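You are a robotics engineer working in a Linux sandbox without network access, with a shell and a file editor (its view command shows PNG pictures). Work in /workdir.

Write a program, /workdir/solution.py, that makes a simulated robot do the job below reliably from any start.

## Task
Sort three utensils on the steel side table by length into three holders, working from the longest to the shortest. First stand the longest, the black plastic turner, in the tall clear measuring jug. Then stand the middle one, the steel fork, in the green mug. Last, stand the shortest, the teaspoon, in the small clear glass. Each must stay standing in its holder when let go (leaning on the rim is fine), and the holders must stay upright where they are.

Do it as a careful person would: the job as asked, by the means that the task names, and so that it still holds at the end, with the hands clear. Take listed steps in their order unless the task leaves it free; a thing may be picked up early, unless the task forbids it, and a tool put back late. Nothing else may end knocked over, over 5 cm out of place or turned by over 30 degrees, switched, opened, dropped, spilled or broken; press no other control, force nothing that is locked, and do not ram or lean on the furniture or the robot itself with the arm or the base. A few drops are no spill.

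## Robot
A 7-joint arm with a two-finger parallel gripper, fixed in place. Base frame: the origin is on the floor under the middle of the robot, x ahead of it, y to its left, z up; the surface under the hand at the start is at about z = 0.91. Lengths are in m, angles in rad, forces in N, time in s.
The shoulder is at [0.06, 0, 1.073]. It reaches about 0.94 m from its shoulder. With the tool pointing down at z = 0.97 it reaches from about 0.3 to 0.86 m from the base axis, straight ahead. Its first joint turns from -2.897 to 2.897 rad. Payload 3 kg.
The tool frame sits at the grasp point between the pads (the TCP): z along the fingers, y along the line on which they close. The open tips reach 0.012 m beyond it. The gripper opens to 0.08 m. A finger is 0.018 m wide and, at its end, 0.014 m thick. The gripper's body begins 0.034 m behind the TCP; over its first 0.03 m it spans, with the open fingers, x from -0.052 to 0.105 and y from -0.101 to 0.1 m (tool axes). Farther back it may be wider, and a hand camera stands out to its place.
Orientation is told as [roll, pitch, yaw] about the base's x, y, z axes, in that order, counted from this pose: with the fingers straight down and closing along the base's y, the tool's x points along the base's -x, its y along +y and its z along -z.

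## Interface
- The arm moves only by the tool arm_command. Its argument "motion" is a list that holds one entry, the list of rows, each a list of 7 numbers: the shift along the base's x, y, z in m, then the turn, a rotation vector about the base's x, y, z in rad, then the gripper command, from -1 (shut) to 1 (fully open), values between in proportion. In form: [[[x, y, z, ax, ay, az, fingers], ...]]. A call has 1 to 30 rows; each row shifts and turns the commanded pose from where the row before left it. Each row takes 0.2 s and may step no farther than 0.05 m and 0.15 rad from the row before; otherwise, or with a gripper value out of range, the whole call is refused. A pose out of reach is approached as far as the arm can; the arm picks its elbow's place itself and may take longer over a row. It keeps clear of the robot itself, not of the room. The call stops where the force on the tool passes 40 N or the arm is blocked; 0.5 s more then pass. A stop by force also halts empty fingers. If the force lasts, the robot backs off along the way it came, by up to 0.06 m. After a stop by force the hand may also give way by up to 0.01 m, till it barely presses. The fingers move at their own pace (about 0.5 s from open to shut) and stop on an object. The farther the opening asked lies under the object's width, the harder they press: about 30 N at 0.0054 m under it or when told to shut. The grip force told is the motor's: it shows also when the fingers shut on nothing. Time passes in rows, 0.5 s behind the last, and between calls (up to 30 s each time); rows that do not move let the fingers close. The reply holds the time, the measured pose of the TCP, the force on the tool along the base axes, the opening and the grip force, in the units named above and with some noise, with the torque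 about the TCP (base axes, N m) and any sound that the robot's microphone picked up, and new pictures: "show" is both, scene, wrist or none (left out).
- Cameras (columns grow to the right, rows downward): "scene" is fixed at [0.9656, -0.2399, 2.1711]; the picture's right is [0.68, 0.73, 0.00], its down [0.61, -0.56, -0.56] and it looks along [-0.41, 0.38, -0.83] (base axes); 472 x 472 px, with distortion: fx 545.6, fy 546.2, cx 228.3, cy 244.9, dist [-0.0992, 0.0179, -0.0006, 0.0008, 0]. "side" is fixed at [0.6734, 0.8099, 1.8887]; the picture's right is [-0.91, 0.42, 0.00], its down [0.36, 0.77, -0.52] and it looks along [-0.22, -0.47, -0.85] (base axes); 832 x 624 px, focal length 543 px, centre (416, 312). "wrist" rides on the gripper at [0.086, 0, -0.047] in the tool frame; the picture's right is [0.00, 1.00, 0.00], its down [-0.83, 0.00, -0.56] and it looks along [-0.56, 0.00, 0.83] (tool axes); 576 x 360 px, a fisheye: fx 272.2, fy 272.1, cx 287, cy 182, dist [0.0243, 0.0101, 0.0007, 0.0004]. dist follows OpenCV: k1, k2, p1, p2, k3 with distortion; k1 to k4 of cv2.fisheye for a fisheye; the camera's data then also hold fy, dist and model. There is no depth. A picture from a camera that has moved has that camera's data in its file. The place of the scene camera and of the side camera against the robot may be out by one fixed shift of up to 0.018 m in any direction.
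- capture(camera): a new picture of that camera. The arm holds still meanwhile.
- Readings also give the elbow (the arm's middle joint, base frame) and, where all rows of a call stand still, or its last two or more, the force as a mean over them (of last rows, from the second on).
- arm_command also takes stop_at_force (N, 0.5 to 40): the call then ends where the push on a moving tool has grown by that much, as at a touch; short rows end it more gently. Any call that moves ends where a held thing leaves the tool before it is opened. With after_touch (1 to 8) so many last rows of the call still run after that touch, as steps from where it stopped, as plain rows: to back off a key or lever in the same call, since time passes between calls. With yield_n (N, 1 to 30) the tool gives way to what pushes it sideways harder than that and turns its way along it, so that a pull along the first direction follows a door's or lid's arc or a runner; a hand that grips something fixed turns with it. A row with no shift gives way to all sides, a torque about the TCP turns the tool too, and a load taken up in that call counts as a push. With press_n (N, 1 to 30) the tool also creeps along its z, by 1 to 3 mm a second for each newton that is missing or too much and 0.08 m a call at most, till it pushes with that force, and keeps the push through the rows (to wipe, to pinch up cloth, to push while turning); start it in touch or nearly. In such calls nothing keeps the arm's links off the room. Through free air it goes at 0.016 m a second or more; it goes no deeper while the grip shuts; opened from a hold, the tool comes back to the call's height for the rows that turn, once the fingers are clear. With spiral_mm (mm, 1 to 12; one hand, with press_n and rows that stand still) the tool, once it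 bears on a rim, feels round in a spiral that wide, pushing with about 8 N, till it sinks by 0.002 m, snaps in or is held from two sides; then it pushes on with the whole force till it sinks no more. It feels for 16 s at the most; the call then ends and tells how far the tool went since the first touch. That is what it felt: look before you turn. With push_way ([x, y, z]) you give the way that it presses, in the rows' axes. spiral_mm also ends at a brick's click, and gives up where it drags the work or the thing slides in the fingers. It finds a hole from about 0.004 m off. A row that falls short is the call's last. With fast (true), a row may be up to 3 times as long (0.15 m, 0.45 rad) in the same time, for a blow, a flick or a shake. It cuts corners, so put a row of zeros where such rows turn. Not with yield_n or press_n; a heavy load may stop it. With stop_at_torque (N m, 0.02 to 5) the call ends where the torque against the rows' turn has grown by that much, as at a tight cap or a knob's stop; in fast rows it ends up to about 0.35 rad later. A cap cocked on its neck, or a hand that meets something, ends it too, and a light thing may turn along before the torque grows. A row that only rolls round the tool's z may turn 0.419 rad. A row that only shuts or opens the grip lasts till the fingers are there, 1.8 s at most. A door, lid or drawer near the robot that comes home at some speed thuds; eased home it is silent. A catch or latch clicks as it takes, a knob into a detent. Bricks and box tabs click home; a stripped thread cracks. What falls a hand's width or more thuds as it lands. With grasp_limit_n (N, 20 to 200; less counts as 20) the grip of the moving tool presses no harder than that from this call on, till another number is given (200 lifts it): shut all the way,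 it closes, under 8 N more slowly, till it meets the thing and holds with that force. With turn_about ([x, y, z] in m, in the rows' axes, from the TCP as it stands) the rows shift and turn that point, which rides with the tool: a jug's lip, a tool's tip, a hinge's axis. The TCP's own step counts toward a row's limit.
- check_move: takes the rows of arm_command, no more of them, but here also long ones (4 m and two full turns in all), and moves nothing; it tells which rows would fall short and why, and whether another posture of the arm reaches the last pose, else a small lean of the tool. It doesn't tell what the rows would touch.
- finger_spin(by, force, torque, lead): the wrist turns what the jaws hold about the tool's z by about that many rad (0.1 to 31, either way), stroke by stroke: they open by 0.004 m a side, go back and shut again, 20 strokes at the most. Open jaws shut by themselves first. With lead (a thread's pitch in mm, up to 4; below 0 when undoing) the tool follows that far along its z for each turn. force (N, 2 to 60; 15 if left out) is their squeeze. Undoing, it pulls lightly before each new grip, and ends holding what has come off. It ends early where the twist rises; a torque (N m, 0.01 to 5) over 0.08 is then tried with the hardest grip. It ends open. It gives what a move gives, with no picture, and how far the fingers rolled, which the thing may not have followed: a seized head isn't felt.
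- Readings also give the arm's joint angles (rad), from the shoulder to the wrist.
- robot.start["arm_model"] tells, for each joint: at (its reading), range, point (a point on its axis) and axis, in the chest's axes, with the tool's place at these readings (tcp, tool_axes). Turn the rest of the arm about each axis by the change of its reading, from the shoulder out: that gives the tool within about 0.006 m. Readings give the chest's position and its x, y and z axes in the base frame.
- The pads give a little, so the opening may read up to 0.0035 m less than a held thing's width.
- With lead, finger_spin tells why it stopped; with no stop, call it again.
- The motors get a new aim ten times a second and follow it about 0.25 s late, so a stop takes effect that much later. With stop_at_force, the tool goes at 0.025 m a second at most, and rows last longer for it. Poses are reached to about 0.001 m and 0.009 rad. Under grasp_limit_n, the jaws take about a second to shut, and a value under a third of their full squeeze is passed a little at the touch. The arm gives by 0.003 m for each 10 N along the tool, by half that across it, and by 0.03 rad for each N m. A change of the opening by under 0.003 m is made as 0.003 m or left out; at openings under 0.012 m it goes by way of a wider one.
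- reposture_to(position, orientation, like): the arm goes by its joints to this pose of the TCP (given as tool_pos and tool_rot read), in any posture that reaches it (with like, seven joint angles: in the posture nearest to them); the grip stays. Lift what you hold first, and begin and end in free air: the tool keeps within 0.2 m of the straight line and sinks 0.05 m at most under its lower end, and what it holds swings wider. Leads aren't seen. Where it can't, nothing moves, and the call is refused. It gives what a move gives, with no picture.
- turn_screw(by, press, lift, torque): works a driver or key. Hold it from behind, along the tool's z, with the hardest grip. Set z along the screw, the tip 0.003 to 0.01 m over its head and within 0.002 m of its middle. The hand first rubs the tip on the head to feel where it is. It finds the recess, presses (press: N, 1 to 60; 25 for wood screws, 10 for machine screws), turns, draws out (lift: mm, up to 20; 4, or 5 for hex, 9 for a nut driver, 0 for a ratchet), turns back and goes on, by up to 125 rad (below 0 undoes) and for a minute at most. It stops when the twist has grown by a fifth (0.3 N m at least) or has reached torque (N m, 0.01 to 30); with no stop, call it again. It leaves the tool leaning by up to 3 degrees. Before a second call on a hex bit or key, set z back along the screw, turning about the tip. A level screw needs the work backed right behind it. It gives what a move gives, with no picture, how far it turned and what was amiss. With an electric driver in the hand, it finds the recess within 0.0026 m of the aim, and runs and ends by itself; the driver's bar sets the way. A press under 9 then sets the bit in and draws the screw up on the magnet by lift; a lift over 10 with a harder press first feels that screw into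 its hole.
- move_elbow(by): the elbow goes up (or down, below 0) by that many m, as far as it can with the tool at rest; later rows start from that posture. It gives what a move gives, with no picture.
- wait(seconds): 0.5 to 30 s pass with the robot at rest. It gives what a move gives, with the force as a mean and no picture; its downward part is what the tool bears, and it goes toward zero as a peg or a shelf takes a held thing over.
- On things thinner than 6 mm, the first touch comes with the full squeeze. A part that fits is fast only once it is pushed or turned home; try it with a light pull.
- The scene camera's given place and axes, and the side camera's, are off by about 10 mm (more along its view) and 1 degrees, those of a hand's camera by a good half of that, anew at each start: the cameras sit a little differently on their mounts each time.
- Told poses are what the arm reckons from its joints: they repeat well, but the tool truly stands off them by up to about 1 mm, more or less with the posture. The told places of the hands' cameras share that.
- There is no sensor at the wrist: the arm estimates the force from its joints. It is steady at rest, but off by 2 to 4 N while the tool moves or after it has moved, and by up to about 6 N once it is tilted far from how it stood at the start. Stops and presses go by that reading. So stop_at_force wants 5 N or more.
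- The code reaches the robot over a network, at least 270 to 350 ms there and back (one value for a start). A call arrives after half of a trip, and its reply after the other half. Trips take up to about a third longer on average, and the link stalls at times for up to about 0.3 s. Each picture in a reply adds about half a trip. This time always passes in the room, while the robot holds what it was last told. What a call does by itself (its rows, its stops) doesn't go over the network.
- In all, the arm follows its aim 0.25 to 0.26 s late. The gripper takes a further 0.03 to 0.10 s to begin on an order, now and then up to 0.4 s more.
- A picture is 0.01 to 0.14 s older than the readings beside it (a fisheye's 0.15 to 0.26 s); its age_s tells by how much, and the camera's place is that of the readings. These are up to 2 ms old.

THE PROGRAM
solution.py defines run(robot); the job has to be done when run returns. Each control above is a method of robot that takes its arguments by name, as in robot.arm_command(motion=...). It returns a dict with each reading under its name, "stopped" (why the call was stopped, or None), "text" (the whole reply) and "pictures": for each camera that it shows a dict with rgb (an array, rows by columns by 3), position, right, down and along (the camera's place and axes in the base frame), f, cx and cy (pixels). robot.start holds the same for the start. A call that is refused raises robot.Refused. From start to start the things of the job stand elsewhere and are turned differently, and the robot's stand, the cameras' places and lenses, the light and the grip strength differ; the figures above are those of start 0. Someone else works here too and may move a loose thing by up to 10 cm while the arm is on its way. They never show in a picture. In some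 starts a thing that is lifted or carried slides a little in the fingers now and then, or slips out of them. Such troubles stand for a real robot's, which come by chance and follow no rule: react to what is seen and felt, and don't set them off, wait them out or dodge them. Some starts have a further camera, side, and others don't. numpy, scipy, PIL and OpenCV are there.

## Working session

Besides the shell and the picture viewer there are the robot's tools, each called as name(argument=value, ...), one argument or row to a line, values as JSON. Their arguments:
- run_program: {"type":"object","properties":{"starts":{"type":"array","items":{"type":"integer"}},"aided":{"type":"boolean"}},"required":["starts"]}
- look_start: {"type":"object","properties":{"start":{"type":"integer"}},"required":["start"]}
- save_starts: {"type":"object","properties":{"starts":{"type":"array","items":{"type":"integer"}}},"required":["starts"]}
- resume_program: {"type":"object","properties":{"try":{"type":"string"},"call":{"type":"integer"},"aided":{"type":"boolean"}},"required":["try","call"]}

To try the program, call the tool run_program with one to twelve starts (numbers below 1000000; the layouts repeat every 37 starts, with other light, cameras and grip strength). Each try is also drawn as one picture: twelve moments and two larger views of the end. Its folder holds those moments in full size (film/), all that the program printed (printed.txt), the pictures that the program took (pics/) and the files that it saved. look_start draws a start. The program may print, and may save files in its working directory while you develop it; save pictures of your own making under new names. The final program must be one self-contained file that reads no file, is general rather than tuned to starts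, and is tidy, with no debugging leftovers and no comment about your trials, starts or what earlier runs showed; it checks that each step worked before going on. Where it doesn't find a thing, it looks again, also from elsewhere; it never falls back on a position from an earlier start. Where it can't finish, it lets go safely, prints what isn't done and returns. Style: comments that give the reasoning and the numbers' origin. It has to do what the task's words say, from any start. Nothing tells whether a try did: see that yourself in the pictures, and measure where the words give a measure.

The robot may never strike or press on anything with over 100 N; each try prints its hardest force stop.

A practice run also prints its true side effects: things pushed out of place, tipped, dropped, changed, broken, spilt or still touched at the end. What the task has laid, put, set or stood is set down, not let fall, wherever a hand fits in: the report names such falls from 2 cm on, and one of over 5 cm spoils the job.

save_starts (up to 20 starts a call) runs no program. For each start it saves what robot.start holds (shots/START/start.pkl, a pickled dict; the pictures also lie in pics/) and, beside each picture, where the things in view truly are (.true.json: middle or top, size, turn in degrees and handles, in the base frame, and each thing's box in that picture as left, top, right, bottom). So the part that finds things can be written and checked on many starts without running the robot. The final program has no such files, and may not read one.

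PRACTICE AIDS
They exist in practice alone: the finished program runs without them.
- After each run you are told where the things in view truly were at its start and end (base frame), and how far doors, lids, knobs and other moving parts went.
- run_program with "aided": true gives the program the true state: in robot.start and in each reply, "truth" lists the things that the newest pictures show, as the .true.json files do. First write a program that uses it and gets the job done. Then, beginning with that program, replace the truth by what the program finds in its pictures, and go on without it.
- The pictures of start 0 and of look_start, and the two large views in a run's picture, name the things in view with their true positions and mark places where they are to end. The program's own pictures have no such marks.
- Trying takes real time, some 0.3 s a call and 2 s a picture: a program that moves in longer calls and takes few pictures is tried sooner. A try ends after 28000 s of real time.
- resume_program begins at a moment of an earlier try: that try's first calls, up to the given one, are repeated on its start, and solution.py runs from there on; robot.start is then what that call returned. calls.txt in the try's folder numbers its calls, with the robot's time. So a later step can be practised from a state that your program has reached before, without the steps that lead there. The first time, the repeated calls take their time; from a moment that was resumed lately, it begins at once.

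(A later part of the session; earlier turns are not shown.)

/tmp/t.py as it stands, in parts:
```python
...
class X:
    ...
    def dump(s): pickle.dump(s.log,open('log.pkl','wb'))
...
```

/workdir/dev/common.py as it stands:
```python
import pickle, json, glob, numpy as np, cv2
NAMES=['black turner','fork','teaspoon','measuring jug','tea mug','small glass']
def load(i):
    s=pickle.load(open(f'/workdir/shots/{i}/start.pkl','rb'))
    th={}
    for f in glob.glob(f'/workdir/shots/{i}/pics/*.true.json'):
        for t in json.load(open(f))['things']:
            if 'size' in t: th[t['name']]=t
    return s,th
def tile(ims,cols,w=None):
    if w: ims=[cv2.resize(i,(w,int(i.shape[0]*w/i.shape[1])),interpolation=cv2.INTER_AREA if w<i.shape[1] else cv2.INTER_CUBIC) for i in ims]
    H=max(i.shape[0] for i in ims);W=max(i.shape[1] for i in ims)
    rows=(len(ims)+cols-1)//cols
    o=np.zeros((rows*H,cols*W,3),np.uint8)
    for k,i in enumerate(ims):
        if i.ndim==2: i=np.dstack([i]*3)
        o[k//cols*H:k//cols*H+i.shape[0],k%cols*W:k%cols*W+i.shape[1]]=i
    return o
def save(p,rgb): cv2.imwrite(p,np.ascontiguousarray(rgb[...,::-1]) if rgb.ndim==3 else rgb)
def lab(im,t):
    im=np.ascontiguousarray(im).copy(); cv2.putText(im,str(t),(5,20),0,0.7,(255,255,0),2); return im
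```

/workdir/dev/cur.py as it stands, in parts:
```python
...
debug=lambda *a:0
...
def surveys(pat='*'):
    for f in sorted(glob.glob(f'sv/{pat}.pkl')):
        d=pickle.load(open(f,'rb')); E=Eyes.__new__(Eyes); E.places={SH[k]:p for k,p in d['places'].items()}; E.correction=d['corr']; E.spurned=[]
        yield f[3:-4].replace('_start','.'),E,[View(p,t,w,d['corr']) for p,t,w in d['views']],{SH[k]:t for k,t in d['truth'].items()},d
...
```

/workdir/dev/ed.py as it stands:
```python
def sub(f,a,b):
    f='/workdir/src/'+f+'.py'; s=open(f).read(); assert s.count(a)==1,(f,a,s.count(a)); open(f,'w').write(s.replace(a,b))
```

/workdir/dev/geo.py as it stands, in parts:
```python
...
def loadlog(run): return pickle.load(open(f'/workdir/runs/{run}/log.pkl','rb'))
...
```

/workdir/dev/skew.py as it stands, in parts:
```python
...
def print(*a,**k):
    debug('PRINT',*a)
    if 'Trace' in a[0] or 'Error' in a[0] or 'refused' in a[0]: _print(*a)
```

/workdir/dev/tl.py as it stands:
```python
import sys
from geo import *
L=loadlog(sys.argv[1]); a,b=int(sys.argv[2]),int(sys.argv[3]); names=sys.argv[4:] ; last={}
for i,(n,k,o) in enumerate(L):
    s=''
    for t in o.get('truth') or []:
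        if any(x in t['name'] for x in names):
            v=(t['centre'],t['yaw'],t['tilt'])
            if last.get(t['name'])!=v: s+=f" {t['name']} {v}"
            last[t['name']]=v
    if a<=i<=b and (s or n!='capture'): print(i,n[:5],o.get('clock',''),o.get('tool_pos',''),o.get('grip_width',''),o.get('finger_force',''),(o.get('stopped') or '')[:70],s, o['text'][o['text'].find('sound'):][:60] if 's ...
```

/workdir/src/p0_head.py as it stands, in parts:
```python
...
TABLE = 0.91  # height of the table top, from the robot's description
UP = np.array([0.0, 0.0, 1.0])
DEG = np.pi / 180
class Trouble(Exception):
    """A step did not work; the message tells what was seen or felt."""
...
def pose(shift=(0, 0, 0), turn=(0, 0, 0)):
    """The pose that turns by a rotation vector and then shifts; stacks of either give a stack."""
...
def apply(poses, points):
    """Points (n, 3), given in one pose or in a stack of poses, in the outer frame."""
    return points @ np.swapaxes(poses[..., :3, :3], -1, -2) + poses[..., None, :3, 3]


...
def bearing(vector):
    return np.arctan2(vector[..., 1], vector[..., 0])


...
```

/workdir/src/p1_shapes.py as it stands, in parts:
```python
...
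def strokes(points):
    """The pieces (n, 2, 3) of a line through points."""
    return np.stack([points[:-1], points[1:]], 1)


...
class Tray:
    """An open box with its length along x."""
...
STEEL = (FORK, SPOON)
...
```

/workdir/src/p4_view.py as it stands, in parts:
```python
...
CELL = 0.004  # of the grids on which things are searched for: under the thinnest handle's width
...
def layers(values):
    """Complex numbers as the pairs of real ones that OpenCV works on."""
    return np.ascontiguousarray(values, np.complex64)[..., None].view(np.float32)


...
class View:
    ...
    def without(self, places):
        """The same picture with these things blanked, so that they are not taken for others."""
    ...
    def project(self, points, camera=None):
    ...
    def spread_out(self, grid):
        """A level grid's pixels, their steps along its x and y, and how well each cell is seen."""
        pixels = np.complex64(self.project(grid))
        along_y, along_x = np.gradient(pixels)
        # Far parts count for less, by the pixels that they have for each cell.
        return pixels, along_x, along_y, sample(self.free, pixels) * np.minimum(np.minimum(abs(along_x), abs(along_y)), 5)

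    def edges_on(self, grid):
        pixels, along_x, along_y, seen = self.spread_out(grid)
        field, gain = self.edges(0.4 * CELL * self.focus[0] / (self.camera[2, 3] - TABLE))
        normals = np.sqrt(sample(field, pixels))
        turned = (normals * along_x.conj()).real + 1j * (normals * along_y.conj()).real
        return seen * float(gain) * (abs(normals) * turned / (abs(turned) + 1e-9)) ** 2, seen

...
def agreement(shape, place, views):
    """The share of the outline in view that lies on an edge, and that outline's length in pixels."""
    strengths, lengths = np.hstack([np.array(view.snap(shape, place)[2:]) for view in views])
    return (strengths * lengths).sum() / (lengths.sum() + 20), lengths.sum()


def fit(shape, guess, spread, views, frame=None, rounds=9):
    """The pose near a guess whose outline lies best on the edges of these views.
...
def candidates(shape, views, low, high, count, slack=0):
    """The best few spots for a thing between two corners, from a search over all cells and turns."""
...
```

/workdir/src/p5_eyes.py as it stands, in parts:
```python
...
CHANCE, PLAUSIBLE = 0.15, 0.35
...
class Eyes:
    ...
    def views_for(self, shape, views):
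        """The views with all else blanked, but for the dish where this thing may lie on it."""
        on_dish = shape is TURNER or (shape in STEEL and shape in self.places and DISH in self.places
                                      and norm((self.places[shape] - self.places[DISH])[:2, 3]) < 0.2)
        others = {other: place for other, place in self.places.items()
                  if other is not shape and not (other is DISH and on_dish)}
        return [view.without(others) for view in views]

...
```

```bash
cd /workdir/runs/019_start42; grep -v ' route ' debug.txt | awk '$1>=20' | grep -v -e ' hand ' -e ' in None' | cut -c1-150; cd /workdir/dev; python tl.py 019_start42 0 900 teaspoon | cut -c1-200 | grep teaspoon | head -5
```

```text
32 calib 34 [-0.2 -3.9 -5.   0.6  0.   0. ] 1.11
32 calib 34 [-0.2 -4.2 -5.1  0.5  0.   0. ] 1.07
32 calib 33 [-0.1 -4.1 -5.1  0.5 -0.   0. ] 1.08
32 search turner [0.186 0.287 0.919] [  0.83 854.1 ] [2.56, 3.4, 1.82, 2.33, 1.15, 1.16, 1.13, 1.1]
35 search turner [0.186 0.287 0.919] [   0.81 1297.77] [2.57, 3.67, 2.06, 2.04, 1.09, 1.25, 1.06, 1.18]
35 follow turner 0.75 0.75 454 4.4
35 search fork [0.698 0.046 0.91 ] [   0.46 2172.83] [2.11, 1.7, 1.75, 1.57]
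39 search fork [0.7   0.046 0.91 ] [   0.51 2962.34] [2.63, 2.31, 1.82, 1.81]
39 follow fork 0.42 0.58 803 1.5
39 search teaspoon [0.167 0.153 0.91 ] [  0.38 426.65] [1.02, 0.39, 0.85, 0.54]
44 search teaspoon [0.167 0.152 0.91 ] [  0.35 684.94] [1.03, 0.23, 0.84, 0.3]
44 follow teaspoon 0.33 0.31 255 2.2
44 rival (np.float64(0.33331934736611163), np.float64(312.09590217169614)) 0.09631712000569614
44 search teaspoon [0.204 0.114 0.91 ] [  0.33 806.34] [0.94, -0.26, 0.85, 0.54]
48 search teaspoon [0.278 0.041 0.91 ] [   0.27 1456.01] [0.76, -0.29, 0.6, 0.73]
48 follow teaspoon 0.28 0.26 299 5.4
57 gone? measuring jug 0.35 364
63 search teaspoon [0.645 0.532 0.91 ] [  0.32 959.84] [0.92, 0.62, 0.87, -0.16]
69 search teaspoon [0.646 0.532 0.91 ] [   0.32 1177.21] [0.98, 0.67, 0.4, 0.4]
69 follow teaspoon 0.28 0.3 211 10.2
69 search teaspoon [0.21  0.108 0.91 ] [   0.3  1072.03] [0.86, 0.53, 0.87, -0.16]
75 search teaspoon [0.244 0.073 0.91 ] [   0.29 1524.45] [0.7, 0.42, 0.56, -0.25]
75 follow teaspoon 0.48 0.31 279 17.2
75 search teaspoon [0.65  0.536 0.91 ] [   0.33 1148.88] [0.86, 0.53, 0.82, 0.65]
81 search teaspoon [0.646 0.532 0.91 ] [   0.33 1393.6 ] [0.87, 0.61, 0.32, 0.36]
81 follow teaspoon 0.29 0.37 217 3.6
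81 PRINT Trouble: the teaspoon is nowhere to be seen.
87 gone? measuring jug 0.32 151
87 search turner [0.186 0.288 0.91 ] [  0.84 908.84] [3.81, 3.78, 3.42, 3.42, 2.25, 3.78, 2.2, 3.25]
89 search turner [0.186 0.287 0.92 ] [   0.89 1425.7 ] [3.76, 4.24, 3.34, 3.49, 2.23, 4.21, 1.82, 3.49]
89 follow turner 0.87 0.87 494 0.2
89 search teaspoon [0.17 0.15 0.91] [  0.38 438.62] [1.03, 0.24, 0.85, 0.54]
94 search teaspoon [0.195 0.126 0.91 ] [  0.22 759.55] [0.39, -0.34, 0.35, -0.2]
94 follow teaspoon 0.29 0.17 271 10.2
94 search teaspoon [-0.152  0.37   0.91 ] [  0.4  146.96] [0.87, 0.46, 0.85, 0.54]
99 search teaspoon [-0.102  0.279  0.91 ] [  0.37 328.64] [0.83, 0.67, 0.96, 0.77]
99 follow teaspoon 0.45 0.4 294 0.1
99 pick turner 7 4.36 [[-0.523, 0.006, -0.852], [-0.085, 0.0, 0.018]]
104 follow turner 0.81 0.81 393 1.4
106 follow turner 0.66 0.66 288 1.7
107 down None [ 0.4 -0.7  0.3]
108 shut 0.0249
109 lay 385 116 1.43
115 laid None [ 0.6 -0.3 -0.3]
117 pick turner 0 0.47 [[0.574, -0.0, -0.819], [-0.085, 0.0, 0.018]]
123 follow turner 0.84 0.84 708 3.1
125 follow turner 0.7 0.7 751 1.0
126 down None [-0.2  0.1 -0.6]
127 shut 0.0251
134 follow measuring jug 0.49 0.49 742 1.5
134 stand turner 21 0.46
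149 stands turner 16.4 [[0.83, 575.04], [0.63, 529.01]]
149 pick fork 0 0.76 [[0.572, -0.0, -0.82], [-0.028, 0.0, 0.016]]
157 follow fork 0.53 0.55 1048 2.7
159 follow fork 0.59 0.45 1372 1.0
160 down None [-0.1 -0.6  0.2]
161 shut 0.008
166 follow green mug 0.73 0.73 588 1.7
166 stand fork 8 0.28
180 stands fork 9.4 [[0.53, 187.95], [0.45, 203.59]]
180 pick teaspoon 885 6.69 [[0.518, 0.242, -0.82], [0.01, 0.0, 0.016]]
188 follow teaspoon 0.15 0.06 347 13.1
188 PRINT Trouble: the teaspoon is not where it was.
194 search teaspoon [0.092 0.203 0.91 ] [  0.41 386.  ] [1.16, 1.07, 1.08, 1.03]
198 search teaspoon [0.02  0.277 0.91 ] [  0.31 721.23] [0.84, 0.54, 0.77, 0.72]
198 follow teaspoon 0.3 0.17 233 4.3
198 search teaspoon [-0.039  0.342  0.91 ] [  0.34 705.25] [0.96, 0.66, 0.75, 0.7]
202 search teaspoon [-0.049  0.355  0.91 ] [  0.27 949.41] [0.69, 0.3, 0.56, 0.49]
202 follow teaspoon 0.31 0.29 253 9.8
202 rival (np.float64(0.31880990075347976), np.float64(299.83923027534684)) 0.09581006893946922
209 gone? measuring jug 0.31 218
215 search teaspoon [0.12  0.176 0.91 ] [  0.34 674.44] [0.99, 0.38, 0.94, 0.73]
222 search teaspoon [0.176 0.13  0.925] [  0.33 877.49] [0.89, 0.65, 0.88, 0.9]
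222 follow teaspoon 0.48 0.4 260 1.8
222 PRINT Trouble: no grip reaches the teaspoon.
229 gone? measuring jug 0.32 208
233 search teaspoon [0.276 0.031 0.91 ] [  0.37 423.22] [1.0, 0.84, 1.01, 0.84]
239 search teaspoon [0.273 0.035 0.91 ] [  0.32 711.01] [0.86, 0.72, 0.48, 0.61]
239 follow teaspoon 0.29 0.22 278 8.4
239 search teaspoon [0.105 0.2   0.91 ] [  0.33 524.82] [0.85, 0.74, 0.85, 0.73]
245 search teaspoon [0.181 0.12  0.91 ] [  0.3  982.44] [0.74, 0.83, 0.87, 0.61]
245 follow teaspoon 0.39 0.3 261 2.3
245 rival (np.float64(0.4144099659519286), np.float64(273.74483394036935)) 0.04302756344770848
254 gone? measuring jug 0.31 226
260 search teaspoon [0.115 0.19  0.925] [  0.33 796.84] [0.71, 0.54, 0.81, 0.85]
266 search teaspoon [0.11  0.194 0.91 ] [   0.3 1062. ] [0.87, 0.66, 0.84, 0.71]
266 follow teaspoon 0.48 0.34 267 0.9
266 search teaspoon [0.236 0.07  0.91 ] [   0.3  1194.32] [0.88, 0.62, 0.9, 0.74]
272 search teaspoon [ 0.344 -0.044  0.91 ] [  0.3  916.17] [0.82, 0.64, 0.78, 0.66]
272 follow teaspoon 0.32 0.39 183 3.4
272 pick teaspoon 2 0.76 [[0.452, -0.0, -0.892], [-0.028, 0.0, 0.016]]
277 follow teaspoon 0.24 0.17 443 4.9
277 PRINT Trouble: the teaspoon is not where it was.
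283 search teaspoon [0.287 0.021 0.91 ] [  0.4  505.85] [1.19, 1.09, 0.91, 0.81]
286 search teaspoon [0.243 0.065 0.91 ] [  0.33 655.18] [0.92, 0.76, 0.85, 0.84]
286 follow teaspoon 0.3 0.26 288 1.2
286 rival (np.float64(0.34869060150083453), np.float64(227.56519671112673)) 0.05037219189613255
286 search teaspoon [0.243 0.065 0.91 ] [  0.33 653.5 ] [0.74, 0.61, 0.66, 0.71]
292 search teaspoon [0.242 0.066 0.91 ] [  0.3  924.43] [0.36, 0.53, 0.65, 0.61]
292 follow teaspoon 0.34 0.28 274 1.4
292 rival (np.float64(0.35583143605632406), np.float64(282.6592236301823)) 0.10198283776866983
301 gone? measuring jug 0.31 223
307 search teaspoon [-0.038  0.812  0.91 ] [  0.45 132.7 ] [1.01, 0.25, 0.96, 0.64]
316 search teaspoon [-0.032  0.856  0.91 ] [  0.26 326.56] [0.48, 0.33, 0.42, 0.22]
316 follow teaspoon 0.33 0.25 207 10.0
316 search teaspoon [0.152 0.154 0.91 ] [  0.38 328.42] [0.96, 0.64, 0.7, 0.48]
323 search teaspoon [0.128 0.178 0.91 ] [  0.38 484.92] [1.03, 0.82, 1.07, 0.85]
323 follow teaspoon 0.41 0.37 270 1.8
323 rival (np.float64(0.4434834972300893), np.float64(278.79984098655046)) 0.034125576232157125
323 search teaspoon [0.28  0.027 0.91 ] [   0.31 1267.68] [0.94, 0.81, 0.91, 0.84]
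329 search teaspoon [0.282 0.025 0.91 ] [   0.3  1529.84] [0.97, 0.91, 0.94, 0.78]
329 follow teaspoon 0.45 0.31 279 5.9
329 rival (np.float64(0.48058266822523954), np.float64(275.8901154002548)) 0.07608000858133968
329 PRINT Trouble: the teaspoon is nowhere to be seen.
339 search teaspoon [ 0.576 -0.274  0.91 ] [  0.32 297.81] [0.72, 0.03, 0.47, 0.4]
343 search teaspoon [ 0.588 -0.282  0.91 ] [  0.34 510.07] [0.9, 0.03, 0.79, 0.06]
343 follow teaspoon 0.31 0.32 223 3.5
343 rival (np.float64(0.304288315083364), np.float64(312.4496990549736)) 0.10165958034716008
343 search teaspoon [ 0.526 -0.23   0.91 ] [  0.31 584.62] [0.78, 0.14, 0.8, 0.61]
345 search teaspoon [ 0.589 -0.284  0.91 ] [  0.33 734.71] [0.75, 0.32, 0.63, 0.15]
345 follow teaspoon 0.3 0.28 229 2.9
345 rival (np.float64(0.3232619924621599), np.float64(275.9800340076645)) 0.09669965197651513
357 search teaspoon [0.001 0.123 0.91 ] [  0.4  173.61] [0.89, 0.35, 0.92, 0.06]
363 search teaspoon [0.06  0.175 0.91 ] [  0.24 632.8 ] [0.44, -0.09, 0.4, 0.39]
363 follow teaspoon 0.3 0.16 313 10.2
363 search teaspoon [ 0.388 -0.086  0.91 ] [  0.3  892.36] [0.84, 0.27, 0.58, 0.2]
368 search teaspoon [ 0.387 -0.086  0.91 ] [   0.27 1170.24] [0.72, 0.32, 0.54, 0.17]
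368 follow teaspoon 0.34 0.28 275 11.9
368 rival (np.float64(0.35884591990431064), np.float64(265.1395381064366)) 0.027724512200158258
368 search teaspoon [ 0.352 -0.046  0.91 ] [   0.27 1100.36] [0.68, 0.21, 0.66, 0.28]
371 search teaspoon [ 0.428 -0.121  0.91 ] [   0.26 1601.43] [0.67, 0.39, 0.67, 0.43]
371 follow teaspoon 0.49 0.37 305 12.3
371 pick teaspoon 125 4.17 [[-0.002, -0.0, -1.0], [-0.01, -0.0, 0.013]]
377 follow teaspoon 0.28 0.2 459 6.2
377 PRINT Trouble: the teaspoon is not where it was.
383 search teaspoon [ 0.37 -0.34  0.91] [  0.28 351.82] [0.58, 0.01, 0.55, 0.46]
385 search teaspoon [ 0.467 -0.293  0.91 ] [  0.22 584.91] [0.37, 0.29, 0.34, 0.18]
385 follow teaspoon 0.26 0.29 290 2.6
385 search teaspoon [ 0.565 -0.249  0.91 ] [  0.29 474.62] [0.61, 0.02, 0.64, 0.56]
387 search teaspoon [ 0.564 -0.251  0.91 ] [  0.28 687.9 ] [0.66, 0.51, 0.47, 0.39]
387 follow teaspoon 0.24 0.24 219 5.2
399 search teaspoon [-0.168  0.351  0.91 ] [  0.39 136.52] [0.82, 0.4, 0.75, 0.54]
403 search teaspoon [-0.159  0.362  0.91 ] [  0.37 398.51] [0.99, 0.4, 0.58, 0.52]
403 follow teaspoon 0.37 0.24 268 10.6
403 search teaspoon [-0.159  0.362  0.91 ] [  0.37 398.49] [0.79, 0.31, 0.75, 0.54]
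405 search teaspoon [-0.059  0.372  0.91 ] [  0.25 585.91] [0.5, 0.16, 0.17, 0.14]
405 follow teaspoon 0.19 0.04 391 14.2
405 search teaspoon [ 0.698 -0.285  0.91 ] [  0.31 490.87] [0.75, 0.54, 0.69, 0.42]
418 search teaspoon [ 0.702 -0.285  0.91 ] [  0.29 817.35] [0.75, 0.3, 0.51, 0.27]
418 follow teaspoon 0.37 0.29 333 9.9
418 PRINT Trouble: the teaspoon is nowhere to be seen.
426 search teaspoon [ 0.363 -0.291  0.91 ] [  0.36 369.54] [0.94, 0.7, 0.63, 0.73]
429 search teaspoon [ 0.414 -0.387  0.91 ] [  0.26 607.44] [0.54, 0.04, 0.26, 0.25]
429 follow teaspoon 0.17 0.14 257 0.7
429 search teaspoon [ 0.496 -0.187  0.91 ] [  0.22 716.94] [0.19, 0.08, 0.36, 0.34]
431 search teaspoon [ 0.501 -0.192  0.91 ] [  0.24 981.02] [0.5, 0.24, 0.44, 0.35]
431 follow teaspoon 0.31 0.23 274 10.2
431 rival (np.float64(0.3235579352665919), np.float64(289.5418187452568)) 0.10079342929410084
443 search teaspoon [ 0.698 -0.285  0.91 ] [  0.3 730.8] [0.64, 0.56, 0.58, 0.62]
452 search teaspoon [ 0.698 -0.284  0.91 ] [   0.29 1005.08] [0.62, 0.47, 0.4, 0.41]
452 follow teaspoon 0.27 0.17 278 12.4
452 search teaspoon [-0.17   0.354  0.91 ] [  0.39 136.06] [0.65, 0.3, 0.58, 0.62]
462 search teaspoon [-0.169  0.385  0.925] [  0.31 355.2 ] [0.42, 0.4, 0.46, 0.48]
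462 follow teaspoon 0.35 0.4 233 7.2
462 rival (np.float64(0.4416410667460757), np.float64(185.78338294781963)) 0.034516271970036344
462 search teaspoon [-0.289  0.032  0.91 ] [ 0.36 78.55] [0.64, 0.23, 0.58, 0.62]
462 no view [-0.29  0.03  0.91] [0.25, 0.3] [  0  60 120 180 240 300]
462 no view [-0.29  0.03  0.91] [0.25, 0.3] [  0  30  60  90 120 150 180 210 240 270 300 330]
462 search teaspoon [-0.289  0.032  0.91 ] [ 0.36 78.56] [0.64, 0.23, 0.41, 0.39]
462 follow teaspoon 0.41 0.36 79 0.1
462 PRINT Trouble: the teaspoon is nowhere to be seen.
473 search teaspoon [ 0.326 -0.022  0.91 ] [  0.34 463.88] [0.88, 0.52, 0.59, 0.16]
477 search teaspoon [0.272 0.045 0.91 ] [  0.34 528.52] [0.93, 0.54, 0.84, 0.69]
477 follow teaspoon 0.36 0.32 276 5.7
477 rival (np.float64(0.4162551607162482), np.float64(202.18430287842085)) 0.03658548780955293
477 search teaspoon [0.272 0.045 0.91 ] [  0.34 528.52] [0.75, 0.43, 0.68, 0.55]
481 search teaspoon [ 0.336 -0.032  0.91 ] [  0.3  949.01] [0.82, 0.53, 0.8, 0.59]
481 follow teaspoon 0.3 0.25 226 7.7
489 gone? measuring jug 0.33 223
495 search teaspoon [-0.039  0.813  0.91 ] [  0.43 132.42] [0.95, 0.27, 0.76, 0.27]
504 search teaspoon [-0.039  0.829  0.91 ] [  0.27 358.5 ] [0.49, 0.11, 0.5, 0.22]
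504 follow teaspoon 0.28 0.31 233 7.4
504 search teaspoon [0.644 0.531 0.91 ] [  0.32 381.35] [0.76, 0.55, 0.69, 0.28]
509 search teaspoon [0.653 0.539 0.91 ] [  0.34 591.05] [0.94, 0.64, 0.34, 0.33]
509 follow teaspoon 0.31 0.34 217 2.8
509 search teaspoon [0.652 0.537 0.91 ] [  0.36 595.  ] [0.83, 0.52, 0.69, 0.28]
512 search teaspoon [0.654 0.538 0.91 ] [  0.37 802.74] [0.92, 0.54, 0.38, 0.44]
512 follow teaspoon 0.35 0.38 210 2.1
512 pick teaspoon 113 3.37 [[-0.21, -0.0, -0.978], [-0.01, -0.0, 0.014]]
516 follow teaspoon 0.5 0.44 450 2.2
518 follow teaspoon 0.49 0.4 549 0.7
519 down None [-0.5 -0.4  0.3]
520 shut 0.0059
521 lay 972 112 1.02
526 laid None [-0.   0.1  0.2]
528 pick teaspoon 0 0.53 [[0.572, -0.0, -0.82], [-0.028, 0.0, 0.016]]
532 follow teaspoon 0.5 0.54 435 1.7
534 follow teaspoon 0.48 0.49 603 1.5
535 down None [ 0.2  1.1 -1. ]
536 shut 0.0067
543 follow small glass 0.58 0.58 433 3.1
543 stand teaspoon 9 0.92
558 stands teaspoon 5.7 [[0.34, 142.88], [0.44, 144.31]]
559 PRINT The turner stands in the measuring jug.
559 PRINT The fork stands in the green mug.
559 PRINT The teaspoon stands in the small glass.
559 cpu 269
0 start 0.0 [0.3754, 0.0031, 1.2749] 0.08 0.1   teaspoon ([0.655, 0.537, 0.917], -139.0, 0) 
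520 arm_c 977.0 [0.6616, 0.5441, 0.9245] 0.0059 31.3   teaspoon ([0.655, 0.538, 0.917], -139.0, 0) 
521 arm_c 978.7 [0.6554, 0.5387, 1.0036] 0.0059 30.7   teaspoon ([0.649, 0.532, 0.996], -138.0, 0) 
522 repos 983.0 [0.6341, 0.5095, 1.0038] 0.0059 30.9   teaspoon ([0.632, 0.5, 0.997], -104.0, 3) 
523 repos 985.1 [0.6133, 0.4797, 1.0041] 0.0059 31.4   teaspoon ([0.617, 0.47, 0.997], -70.0, 1) 
```

```bash
cd /workdir/dev; export OMP_NUM_THREADS=1; python - <<'E'
from common import *
from geo import *
L=loadlog('019_start42')
idx=[i for i,(n,k,o) in enumerate(L) if 'wrist' in (o.get('pictures') or {})]
print(idx[:30])
ims=[lab(L[i][2]['pictures']['wrist']['rgb'],i) for i in (44,69,81,99,222,512)]
save('a.png',tile(ims,2,576))
s=L[0][2]['pictures']; print(list(s))
save('b.png',tile([lab(s[c]['rgb'],c) for c in s],3,472))
E
```

```text
[0, 4, 7, 10, 13, 16, 22, 27, 32, 35, 39, 44, 48, 54, 57, 60, 63, 69, 75, 81, 85, 87, 89, 94, 99, 104, 106, 123, 125, 134]
['scene', 'wrist', 'side']
```

View /workdir/dev/a.png

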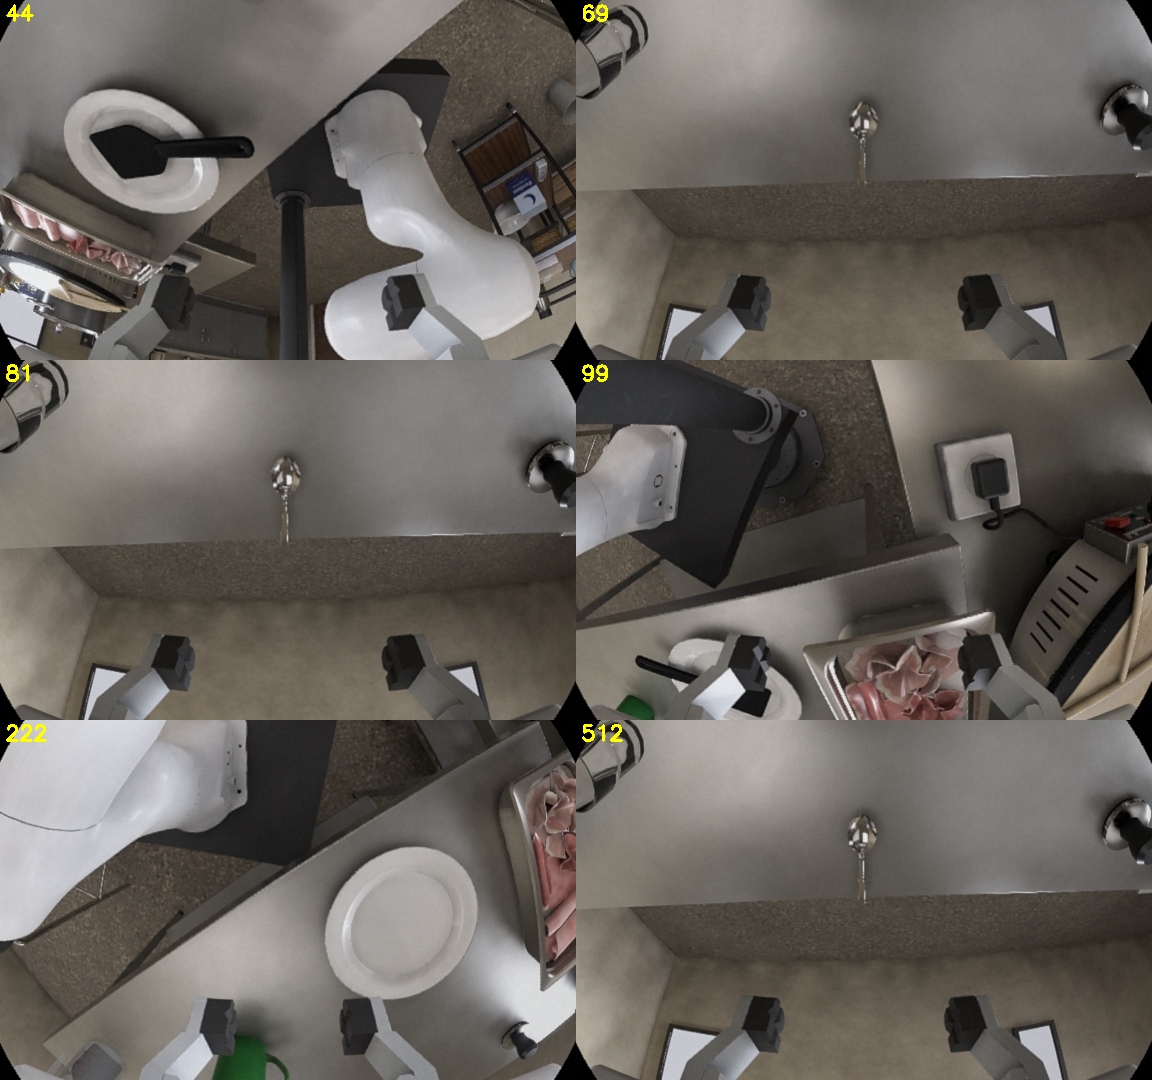

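View /workdir/dev/b.png

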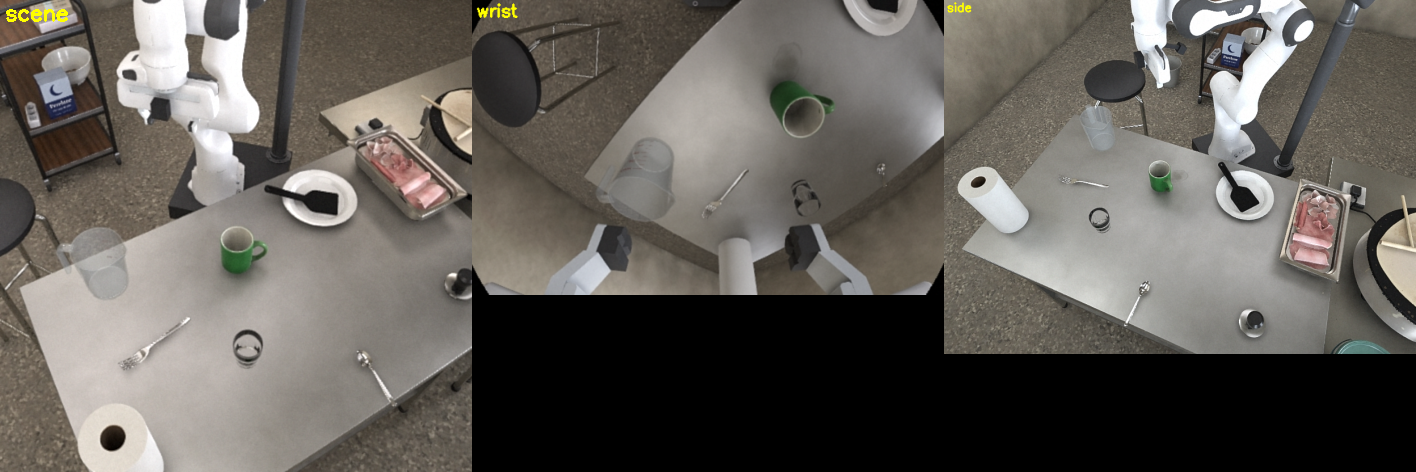

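```bash
cd /workdir/dev; export OMP_NUM_THREADS=1; cat mksv.py; ls sv | tr '\n' ' '; cat > t40.py <<'E'
from cur import *
ims=[]
for k,(name,E,V,T,d) in enumerate(surveys()):
    if k%7: continue
    x,y=np.meshgrid(np.arange(-0.3,1.2,0.003),np.arange(-0.8,1.1,0.003))
    g=np.dstack([x,y,np.full_like(x,TABLE)])
    acc=0;w=0
    for v in V:
        px,ax,ay,seen=v.spread_out(g)
        im=cv2.remap(v.rgb,layers(px),None,cv2.INTER_LINEAR)
        acc=acc+im*seen[...,None]**3; w=w+seen**3
    im=np.uint8(acc/(w[...,None]+1e-6))[::-1]
    ims.append(lab(im,name))
save('a.png',tile(ims,3,500))
E
timeout 500 python t40.py
```

```text
from cur import *
import os
for run in sys.argv[1:]:
    if os.path.exists(f'sv/{run}.pkl'): continue
    R=Replay(run); J=Job(R); raw={}
    vo=Eyes.view_of
    try: J.survey()
    except (End,Trouble) as e: print(run,'fail',e); continue
    pics=[R.L[0][2]['pictures']['wrist']]+[o['pictures']['wrist'] for n,k,o in R.L[:R.i+1] if n=='capture']
    T=truth(R.L,R.i)
    pickle.dump(dict(views=[(p,v.tool,v.width) for p,v in zip(pics,J.overview)],corr=J.eyes.correction,places={k.name:p for k,p in J.places.items()},truth={k.name:t for k,t in T.items()},start={k:v for k,v in R.start.items() if k!='pictures'}),open(f'sv/{run}.pkl','wb'))
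    print(run,len(pics),len(J.places),flush=True)
012_start11.pkl 012_start13.pkl 012_start15.pkl 012_start16.pkl 012_start2.pkl 012_start4.pkl 012_start5.pkl 012_start9.pkl 013_start17.pkl 013_start19.pkl 013_start21.pkl 013_start22.pkl 013_start23.pkl 013_start24.pkl 014_start0.pkl 016_start25.pkl 016_start26.pkl 016_start27.pkl 016_start28.pkl 016_start29.pkl 016_start30.pkl 016_start31.pkl 016_start32.pkl 016_start33.pkl 016_start34.pkl 016_start36.pkl 018_start104.pkl 018_start37.pkl 018_start38.pkl 018_start40.pkl 018_start43.pkl 018_start45.pkl 018_start47.pkl 018_start49.pkl 018_start51.pkl 018_start55.pkl 018_start57.pkl 018_start67.pkl 
```

View /workdir/dev/a.png

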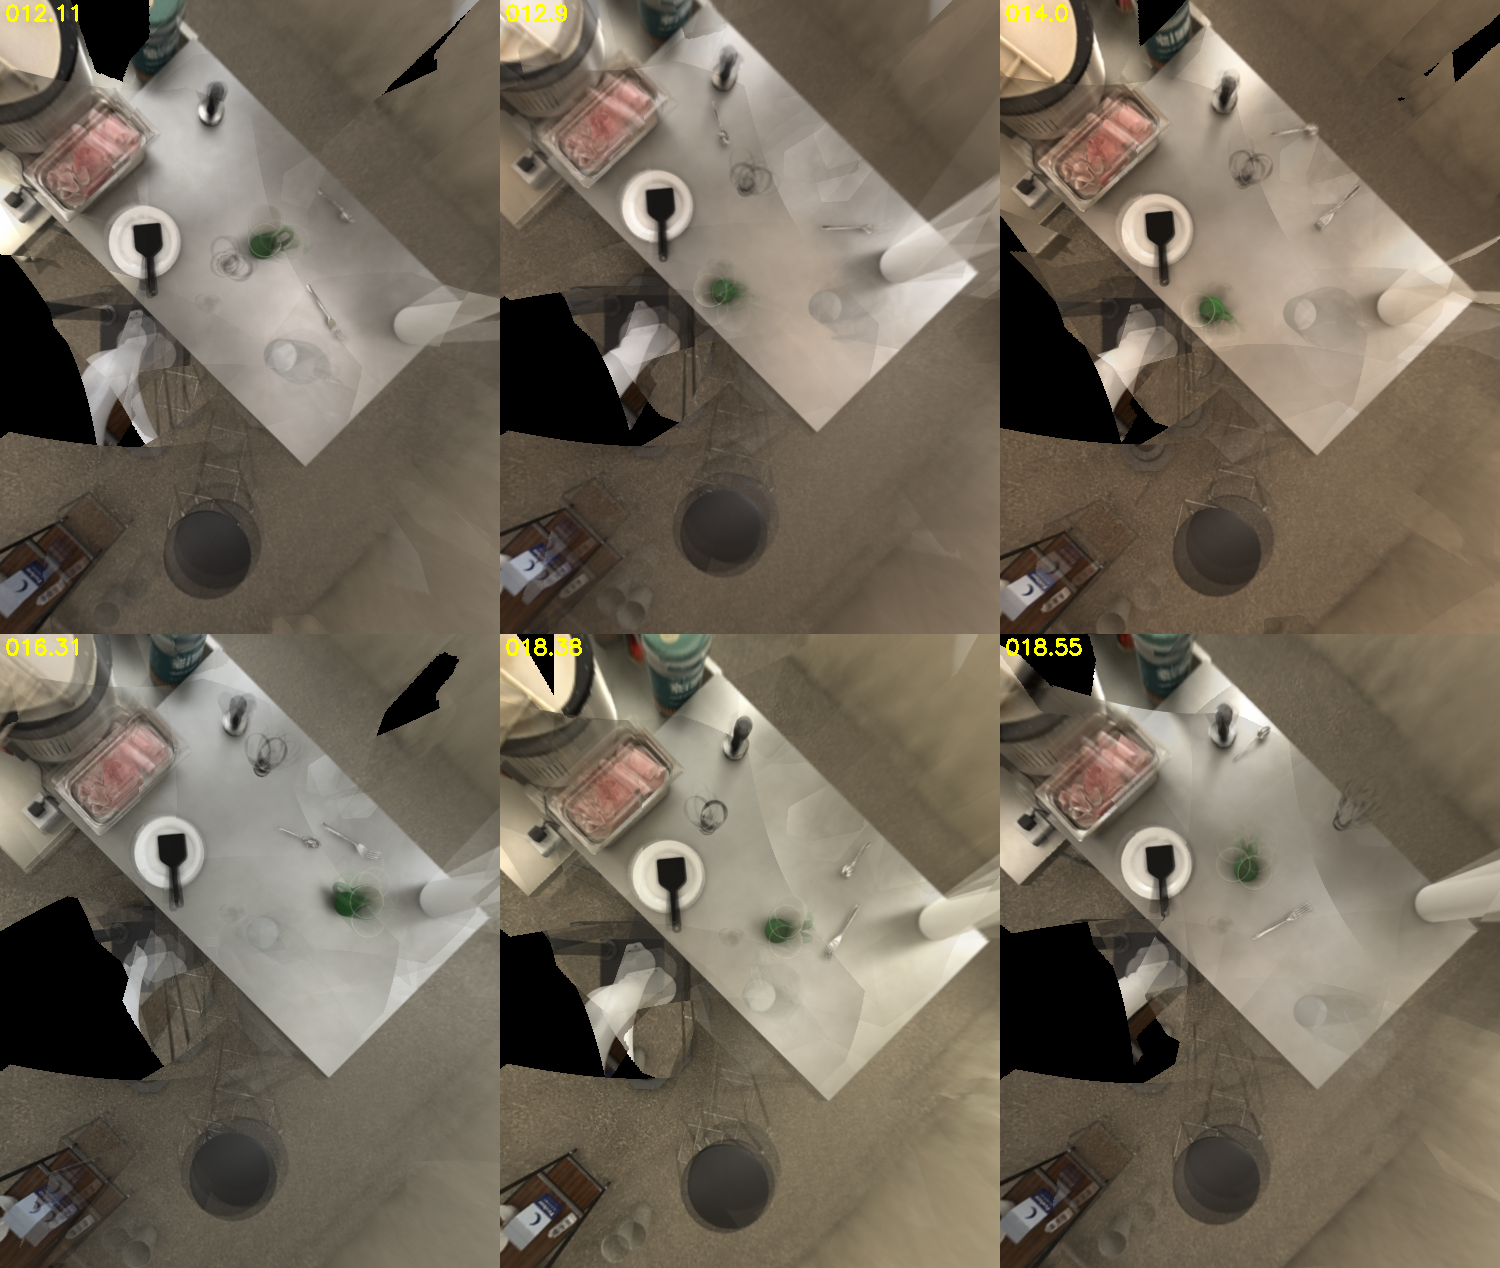

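```bash
cd /workdir/dev; export OMP_NUM_THREADS=1; timeout 300 python mksv.py 019_start42 019_start92 019_start53 019_start41; cat > t41.py <<'E'
from cur import *
for k,(name,E,V,T,d) in enumerate(surveys()):
    if k%4: continue
    x,y=np.meshgrid(np.arange(-0.3,1.3,0.002),np.arange(-0.6,1.2,0.002))
    g=np.dstack([x,y,np.full_like(x,TABLE)])
    f,seen=np.sum([v.edges_on(g) for v in V],0); f=f/(seen.real+1)
    best=None
    for a in np.arange(35,56,0.1)*DEG:
        s=(x*np.cos(a)+y*np.sin(a)).ravel(); w=(f*np.exp(-2j*a)).real.ravel()
        h=np.bincount(np.int32((s+1)/0.002),w,2000)
        if best is None or h.max()>best[0]: best=(h.max(),a)
    out=[]
    for a in (best[1],best[1]+np.pi/2):
        s=(x*np.cos(a)+y*np.sin(a)).ravel(); w=(f*np.exp(-2j*a)).real.ravel()
        h=np.bincount(np.int32((s+2)/0.002),w,2000); pk=[]
        for _ in range(3):
            i=h.argmax(); pk.append((round(i*0.002-2+0.001,3).item(),round(h[i]))); h[i-6:i+7]=0
        out.append(sorted(pk))
    print(name,round(best[1]/DEG,1),out,flush=True)
E
timeout 500 python t41.py
```

```text
019_start42 9 7
019_start92 9 7
019_start53 9 7
019_start41 9 7
012.11 45.0 [[(0.223, 361), (0.609, 71), (0.899, 401)], [(-0.647, 227), (0.367, 62), (0.425, 44)]]
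012.2 45.0 [[(0.323, 339), (0.999, 342), (1.221, 59)], [(-0.647, 206), (0.395, 55), (0.415, 54)]]
013.17 45.0 [[(0.223, 365), (0.251, 52), (0.899, 332)], [(-0.695, 163), (0.313, 51), (0.377, 45)]]
013.23 45.0 [[(0.223, 373), (0.899, 343), (0.913, 52)], [(-0.695, 256), (0.313, 55), (0.357, 57)]]
016.26 45.0 [[(0.271, 423), (0.951, 383), (1.193, 76)], [(-0.647, 220), (0.395, 44), (0.579, 65)]]
016.30 45.0 [[(0.323, 417), (0.999, 429), (1.013, 106)], [(-0.647, 242), (0.337, 44), (0.353, 50)]]
016.34 45.0 [[(0.271, 417), (0.295, 70), (0.951, 320)], [(-0.695, 267), (0.019, 42), (0.319, 58)]]
018.38 45.0 [[(0.271, 444), (0.299, 79), (0.951, 349)], [(-0.695, 245), (0.289, 52), (0.353, 68)]]
018.47 45.0 [[(0.223, 402), (0.903, 353), (1.159, 60)], [(-0.599, 252), (0.405, 51), (0.627, 34)]]
018.57 45.0 [[(0.271, 349), (0.295, 61), (0.957, 404)], [(-0.701, 224), (0.299, 53), (0.313, 57)]]
019.53 45.0 [[(0.223, 422), (0.903, 397), (1.203, 73)], [(-0.599, 286), (0.439, 45), (0.463, 58)]]
```

```bash
cd /workdir/dev; export OMP_NUM_THREADS=1; cp -r ../src ../src_019; cat ed.py; cat t30.py; python - <<'E'
from ed import sub
sub('p0_head','from scipy.spatial import ConvexHull\n','')
sub('p1_shapes','''    """An open box with its length along x."""
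''','''    """An open box with its length along x; with no height, it is a table's top."""
''')
sub('p1_shapes','''        self.levels = [np.vstack([strokes(np.linspace(self.corners[k - 1], self.corners[k], 13)) for k in range(4)])]
        self.rests, self.turns = [pose(TABLE * UP)], np.arange(0, 180, 4) * DEG
''','''        # Strokes of 25 mm stay straight in the fisheye; the turns tried move an end by half that.
        self.levels = [np.vstack([strokes(np.linspace(self.corners[k - 1], self.corners[k], round(length / 0.025)))
                                  for k in range(4)])]
        self.rests, self.turns = [pose(TABLE * UP)], np.arange(0, np.pi, 0.025 / length)
''')
sub('p1_shapes','''TRAY = Tray("ham tray", 0.326, 0.176, 0.065)
''','''TRAY = Tray("ham tray", 0.326, 0.176, 0.065)
TOP = Tray("side table", 1.2, 0.68, 0)
''')
sub('p4_view','''    def without(self, places):
        """The same picture with these things blanked, so that they are not taken for others."""
        view = copy.copy(self)
        view.free, view.blurred = self.free.copy(), {}
''','''    def without(self, places, beyond=None):
        """The same picture with these things blanked, and all beyond a closed line if one is given."""
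        view = copy.copy(self)
        view.free, view.blurred = self.free.copy(), {}
        if beyond is not None:
            ring = [np.int32(np.round(layers(self.project(beyond))))]
            view.free *= cv2.polylines(cv2.fillPoly(np.zeros_like(self.free), ring, 1), ring, True, 0, thickness=5)
''')
sub('p5_eyes','''        return [view.without(others) for view in views]
''','''        # The table's bright edge looks much like a steel handle, so it is blanked with 4 mm to spare.
        inside = np.clip(TOP.levels[0][:, 0, :2], 0.004 - TOP.half, TOP.half - 0.004)
        beyond = apply(self.table, np.pad(inside, ((0, 0), (0, 1)))) if shape in STEEL else None
        return [view.without(others, beyond) for view in views]
''')
sub('p5_eyes','''    def calibrate(self, views, *doubts):''','''    def find_table(self, views):
        views = self.views_for(TOP, views)
        spot = candidates(TOP, views, *self.reach, 1, slack=CELL)[0]
        self.table = fit(TOP, spot @ TOP.rests[0], (0.005, 0.005, 0, 0, 0, 0.01), views)
        debug('table', np.round(self.table[:2, 3], 3), np.round(agreement(TOP, self.table, views), 2))
        if agreement(TOP, self.table, views)[0] < 2 * CHANCE:
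            raise Trouble(f"the {TOP.name} is nowhere to be seen")

    def calibrate(self, views, *doubts):''')
sub('p5_eyes','''        self.spurned = []  # matches''','''        self.table = None  # the pose of its top
        self.spurned = []  # matches''')
E
cat > t42.py <<'E'
from cur import *
out={}
for k,(name,E,V,T,d) in enumerate(surveys()):
    if k%2!=int(sys.argv[1]): continue
    s=np.array([0.06,0]); E.reach=s-(0.3,1),s+1.05
    t=time.time(); E.find_table(V); out[name]=E.table
    a=bearing(E.table[:3,0]); c=E.table[:2,3]
    print(name,np.round([a/DEG,c@[1,1]/2**.5,c@[-1,1]/2**.5],3),np.round(agreement(TOP,E.table,E.views_for(TOP,V))[0],2),round(time.time()-t),end=' | ',flush=True)
pickle.dump(out,open(f'tab{sys.argv[1]}.pkl','wb'))
E
(timeout 500 python t42.py 0 > o0.txt 2>&1 &  timeout 500 python t42.py 1 > o1.txt 2>&1; wait); cat o0.txt o1.txt
```

```text
def sub(f,a,b):
    f='/workdir/src/'+f+'.py'; s=open(f).read(); assert s.count(a)==1,(f,a,s.count(a)); open(f,'w').write(s.replace(a,b))
from cur import *
TP={**pickle.load(open('tp0.pkl','rb')),**pickle.load(open('tp1.pkl','rb'))}
def rank(scores,grid,shape,p):
    scores=scores.copy(); first=None; false=None
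    d=norm(grid[...,:2]-p[:2,3]); al=np.abs(np.cos(shape.turns-bearing(p[:3,0])))
    tr=scores[al>.98][:,d<.012].max()
    scores[np.ix_(al>.7,*[np.arange(n) for n in d.shape])]=np.where(d<.08,-np.inf,scores[al>.7]); scores[:,d<.03]=-np.inf
    f=scores.max(); n=0
    while n<30 and scores.max()>tr:
        turn,row,column=np.unravel_index(scores.argmax(),scores.shape); n+=1
        alike=np.cos(np.subtract(shape.turns,shape.turns[turn]))>np.cos(30*DEG)
        scores[alike,max(row-6,0):row+7,max(column-6,0):column+7]=-np.inf
    return n,tr/f
res=[]
for k,(run,E,V,T,d) in enumerate(surveys()):
    if k%2!=int(sys.argv[1]): continue
    P={SH[k]:p for k,p in TP[run].items()}; E.places[TURNER]=P[TURNER]
    for sh in STEEL:
        spots=[p[:2,3] for p in E.places.values()]; low,high=np.min(spots,0)-.25,np.max(spots,0)+.25; hull=ConvexHull(spots).equations
        W=E.views_for(sh,V); p=P[sh]
        x,y=np.meshgrid(*(s+CELL*np.arange(fft.next_fast_len(round((e-s)/CELL))) for s,e in zip(low,high))); grid=np.dstack([x,y,0*x])
        mask=((grid[...,:2]@hull[:,:2].T+hull[:,2]).max(-1)<.25)&(norm(grid[...,:2]-[.06,0])>.25)
        field,seen=np.sum([v.glints_on(grid+(TABLE+.008)*UP) for v in W],0)
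        def G(level):
            sp=fft.fft2(level); return np.array([correlate(sp,apply(about('z',t),sh.patch_points),sh.patch_weights.mean(0)) for t in sh.turns],np.float32)
        g0=G(glint_level(field,seen))
        B=lambda a:cv2.GaussianBlur(np.float32(a),(0,0),5)
        w=seen/(seen+.4); fill=(B(w*field/(seen+1e-6))+.0025)/(B(w)+.01)
        g1=G(np.log((field+.4*fill)/(seen+.4)+.05))
        g2=G(np.log((field+1.5*fill)/(seen+1.5)+.05))
        e=edge_scores(sh,W,grid,0); en=np.clip(e,0,None)/e[:,mask].max()
        M=lambda s:np.where(mask,s,0)
        r=[rank(s,grid,sh,p) for s in (g0,M(g0),M(g1),M(g2),M(e),M(g1+.3*en),M(np.clip(g1,0,None)*en**.5),M(np.clip(g2,0,None)*en**.5))]
        print(run,sh.name[:4],' '.join('%2d %.2f |'%x for x in r),flush=True)
        E.places[sh]=p
012.11 [135.157   0.56   -0.046] 0.74 23 | 012.15 [90.025 -0.118 -0.091] 0.56 29 | 012.2 [134.912  -0.019  -0.127] 0.48 34 | 012.5 [134.909  -0.119  -0.101] 0.5 28 | 013.17 [135.06    0.561   0.307] 0.43 25 | 013.21 [134.798  -0.069  -0.227] 0.42 26 | 013.23 [134.999  -0.119  -0.225] 0.48 31 | 014.0 [134.947   0.612  -0.368] 0.5 31 | 016.26 [135.085   0.611  -0.096] 0.65 29 | 016.28 [134.938  -0.018  -0.061] 0.47 31 | 016.30 [134.802   0.66   -0.436] 0.48 53 | 016.32 [134.948   0.612  -0.016] 0.6 27 | 016.34 [135.016  -0.069  -0.191] 0.43 27 | 018.104 [134.998   0.662  -0.435] 0.51 28 | 018.38 [134.973   0.61    0.153] 0.51 23 | 018.43 [135.077   0.611  -0.047] 0.77 23 | 012.13 [134.942  -0.069  -0.233] 0.43 23 | 012.16 [134.986  -0.119  -0.131] 0.44 31 | 012.4 [135.018   0.662  -0.39 ] 0.49 33 | 012.9 [134.899   0.661  -0.389] 0.45 41 | 013.19 [134.944  -0.068  -0.053] 0.48 23 | 013.22 [134.931   0.661  -0.36 ] 0.46 27 | 013.24 [135.189  -0.018  -0.232] 0.45 28 | 016.25 [134.999  -0.069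  -0.151] 0.47 32 | 016.27 [135.193  -0.068  -0.223] 0.45 31 | 016.29 [135.03    0.612  -0.484] 0.48 36 | 016.31 [134.998  -0.019  -0.158] 0.46 49 | 016.33 [135.042   0.56   -0.524] 0.39 42 | 016.36 [134.982  -0.069  -0.225] 0.44 25 | 018.37 [134.935   0.611  -0.356] 0.48 24 | 
```

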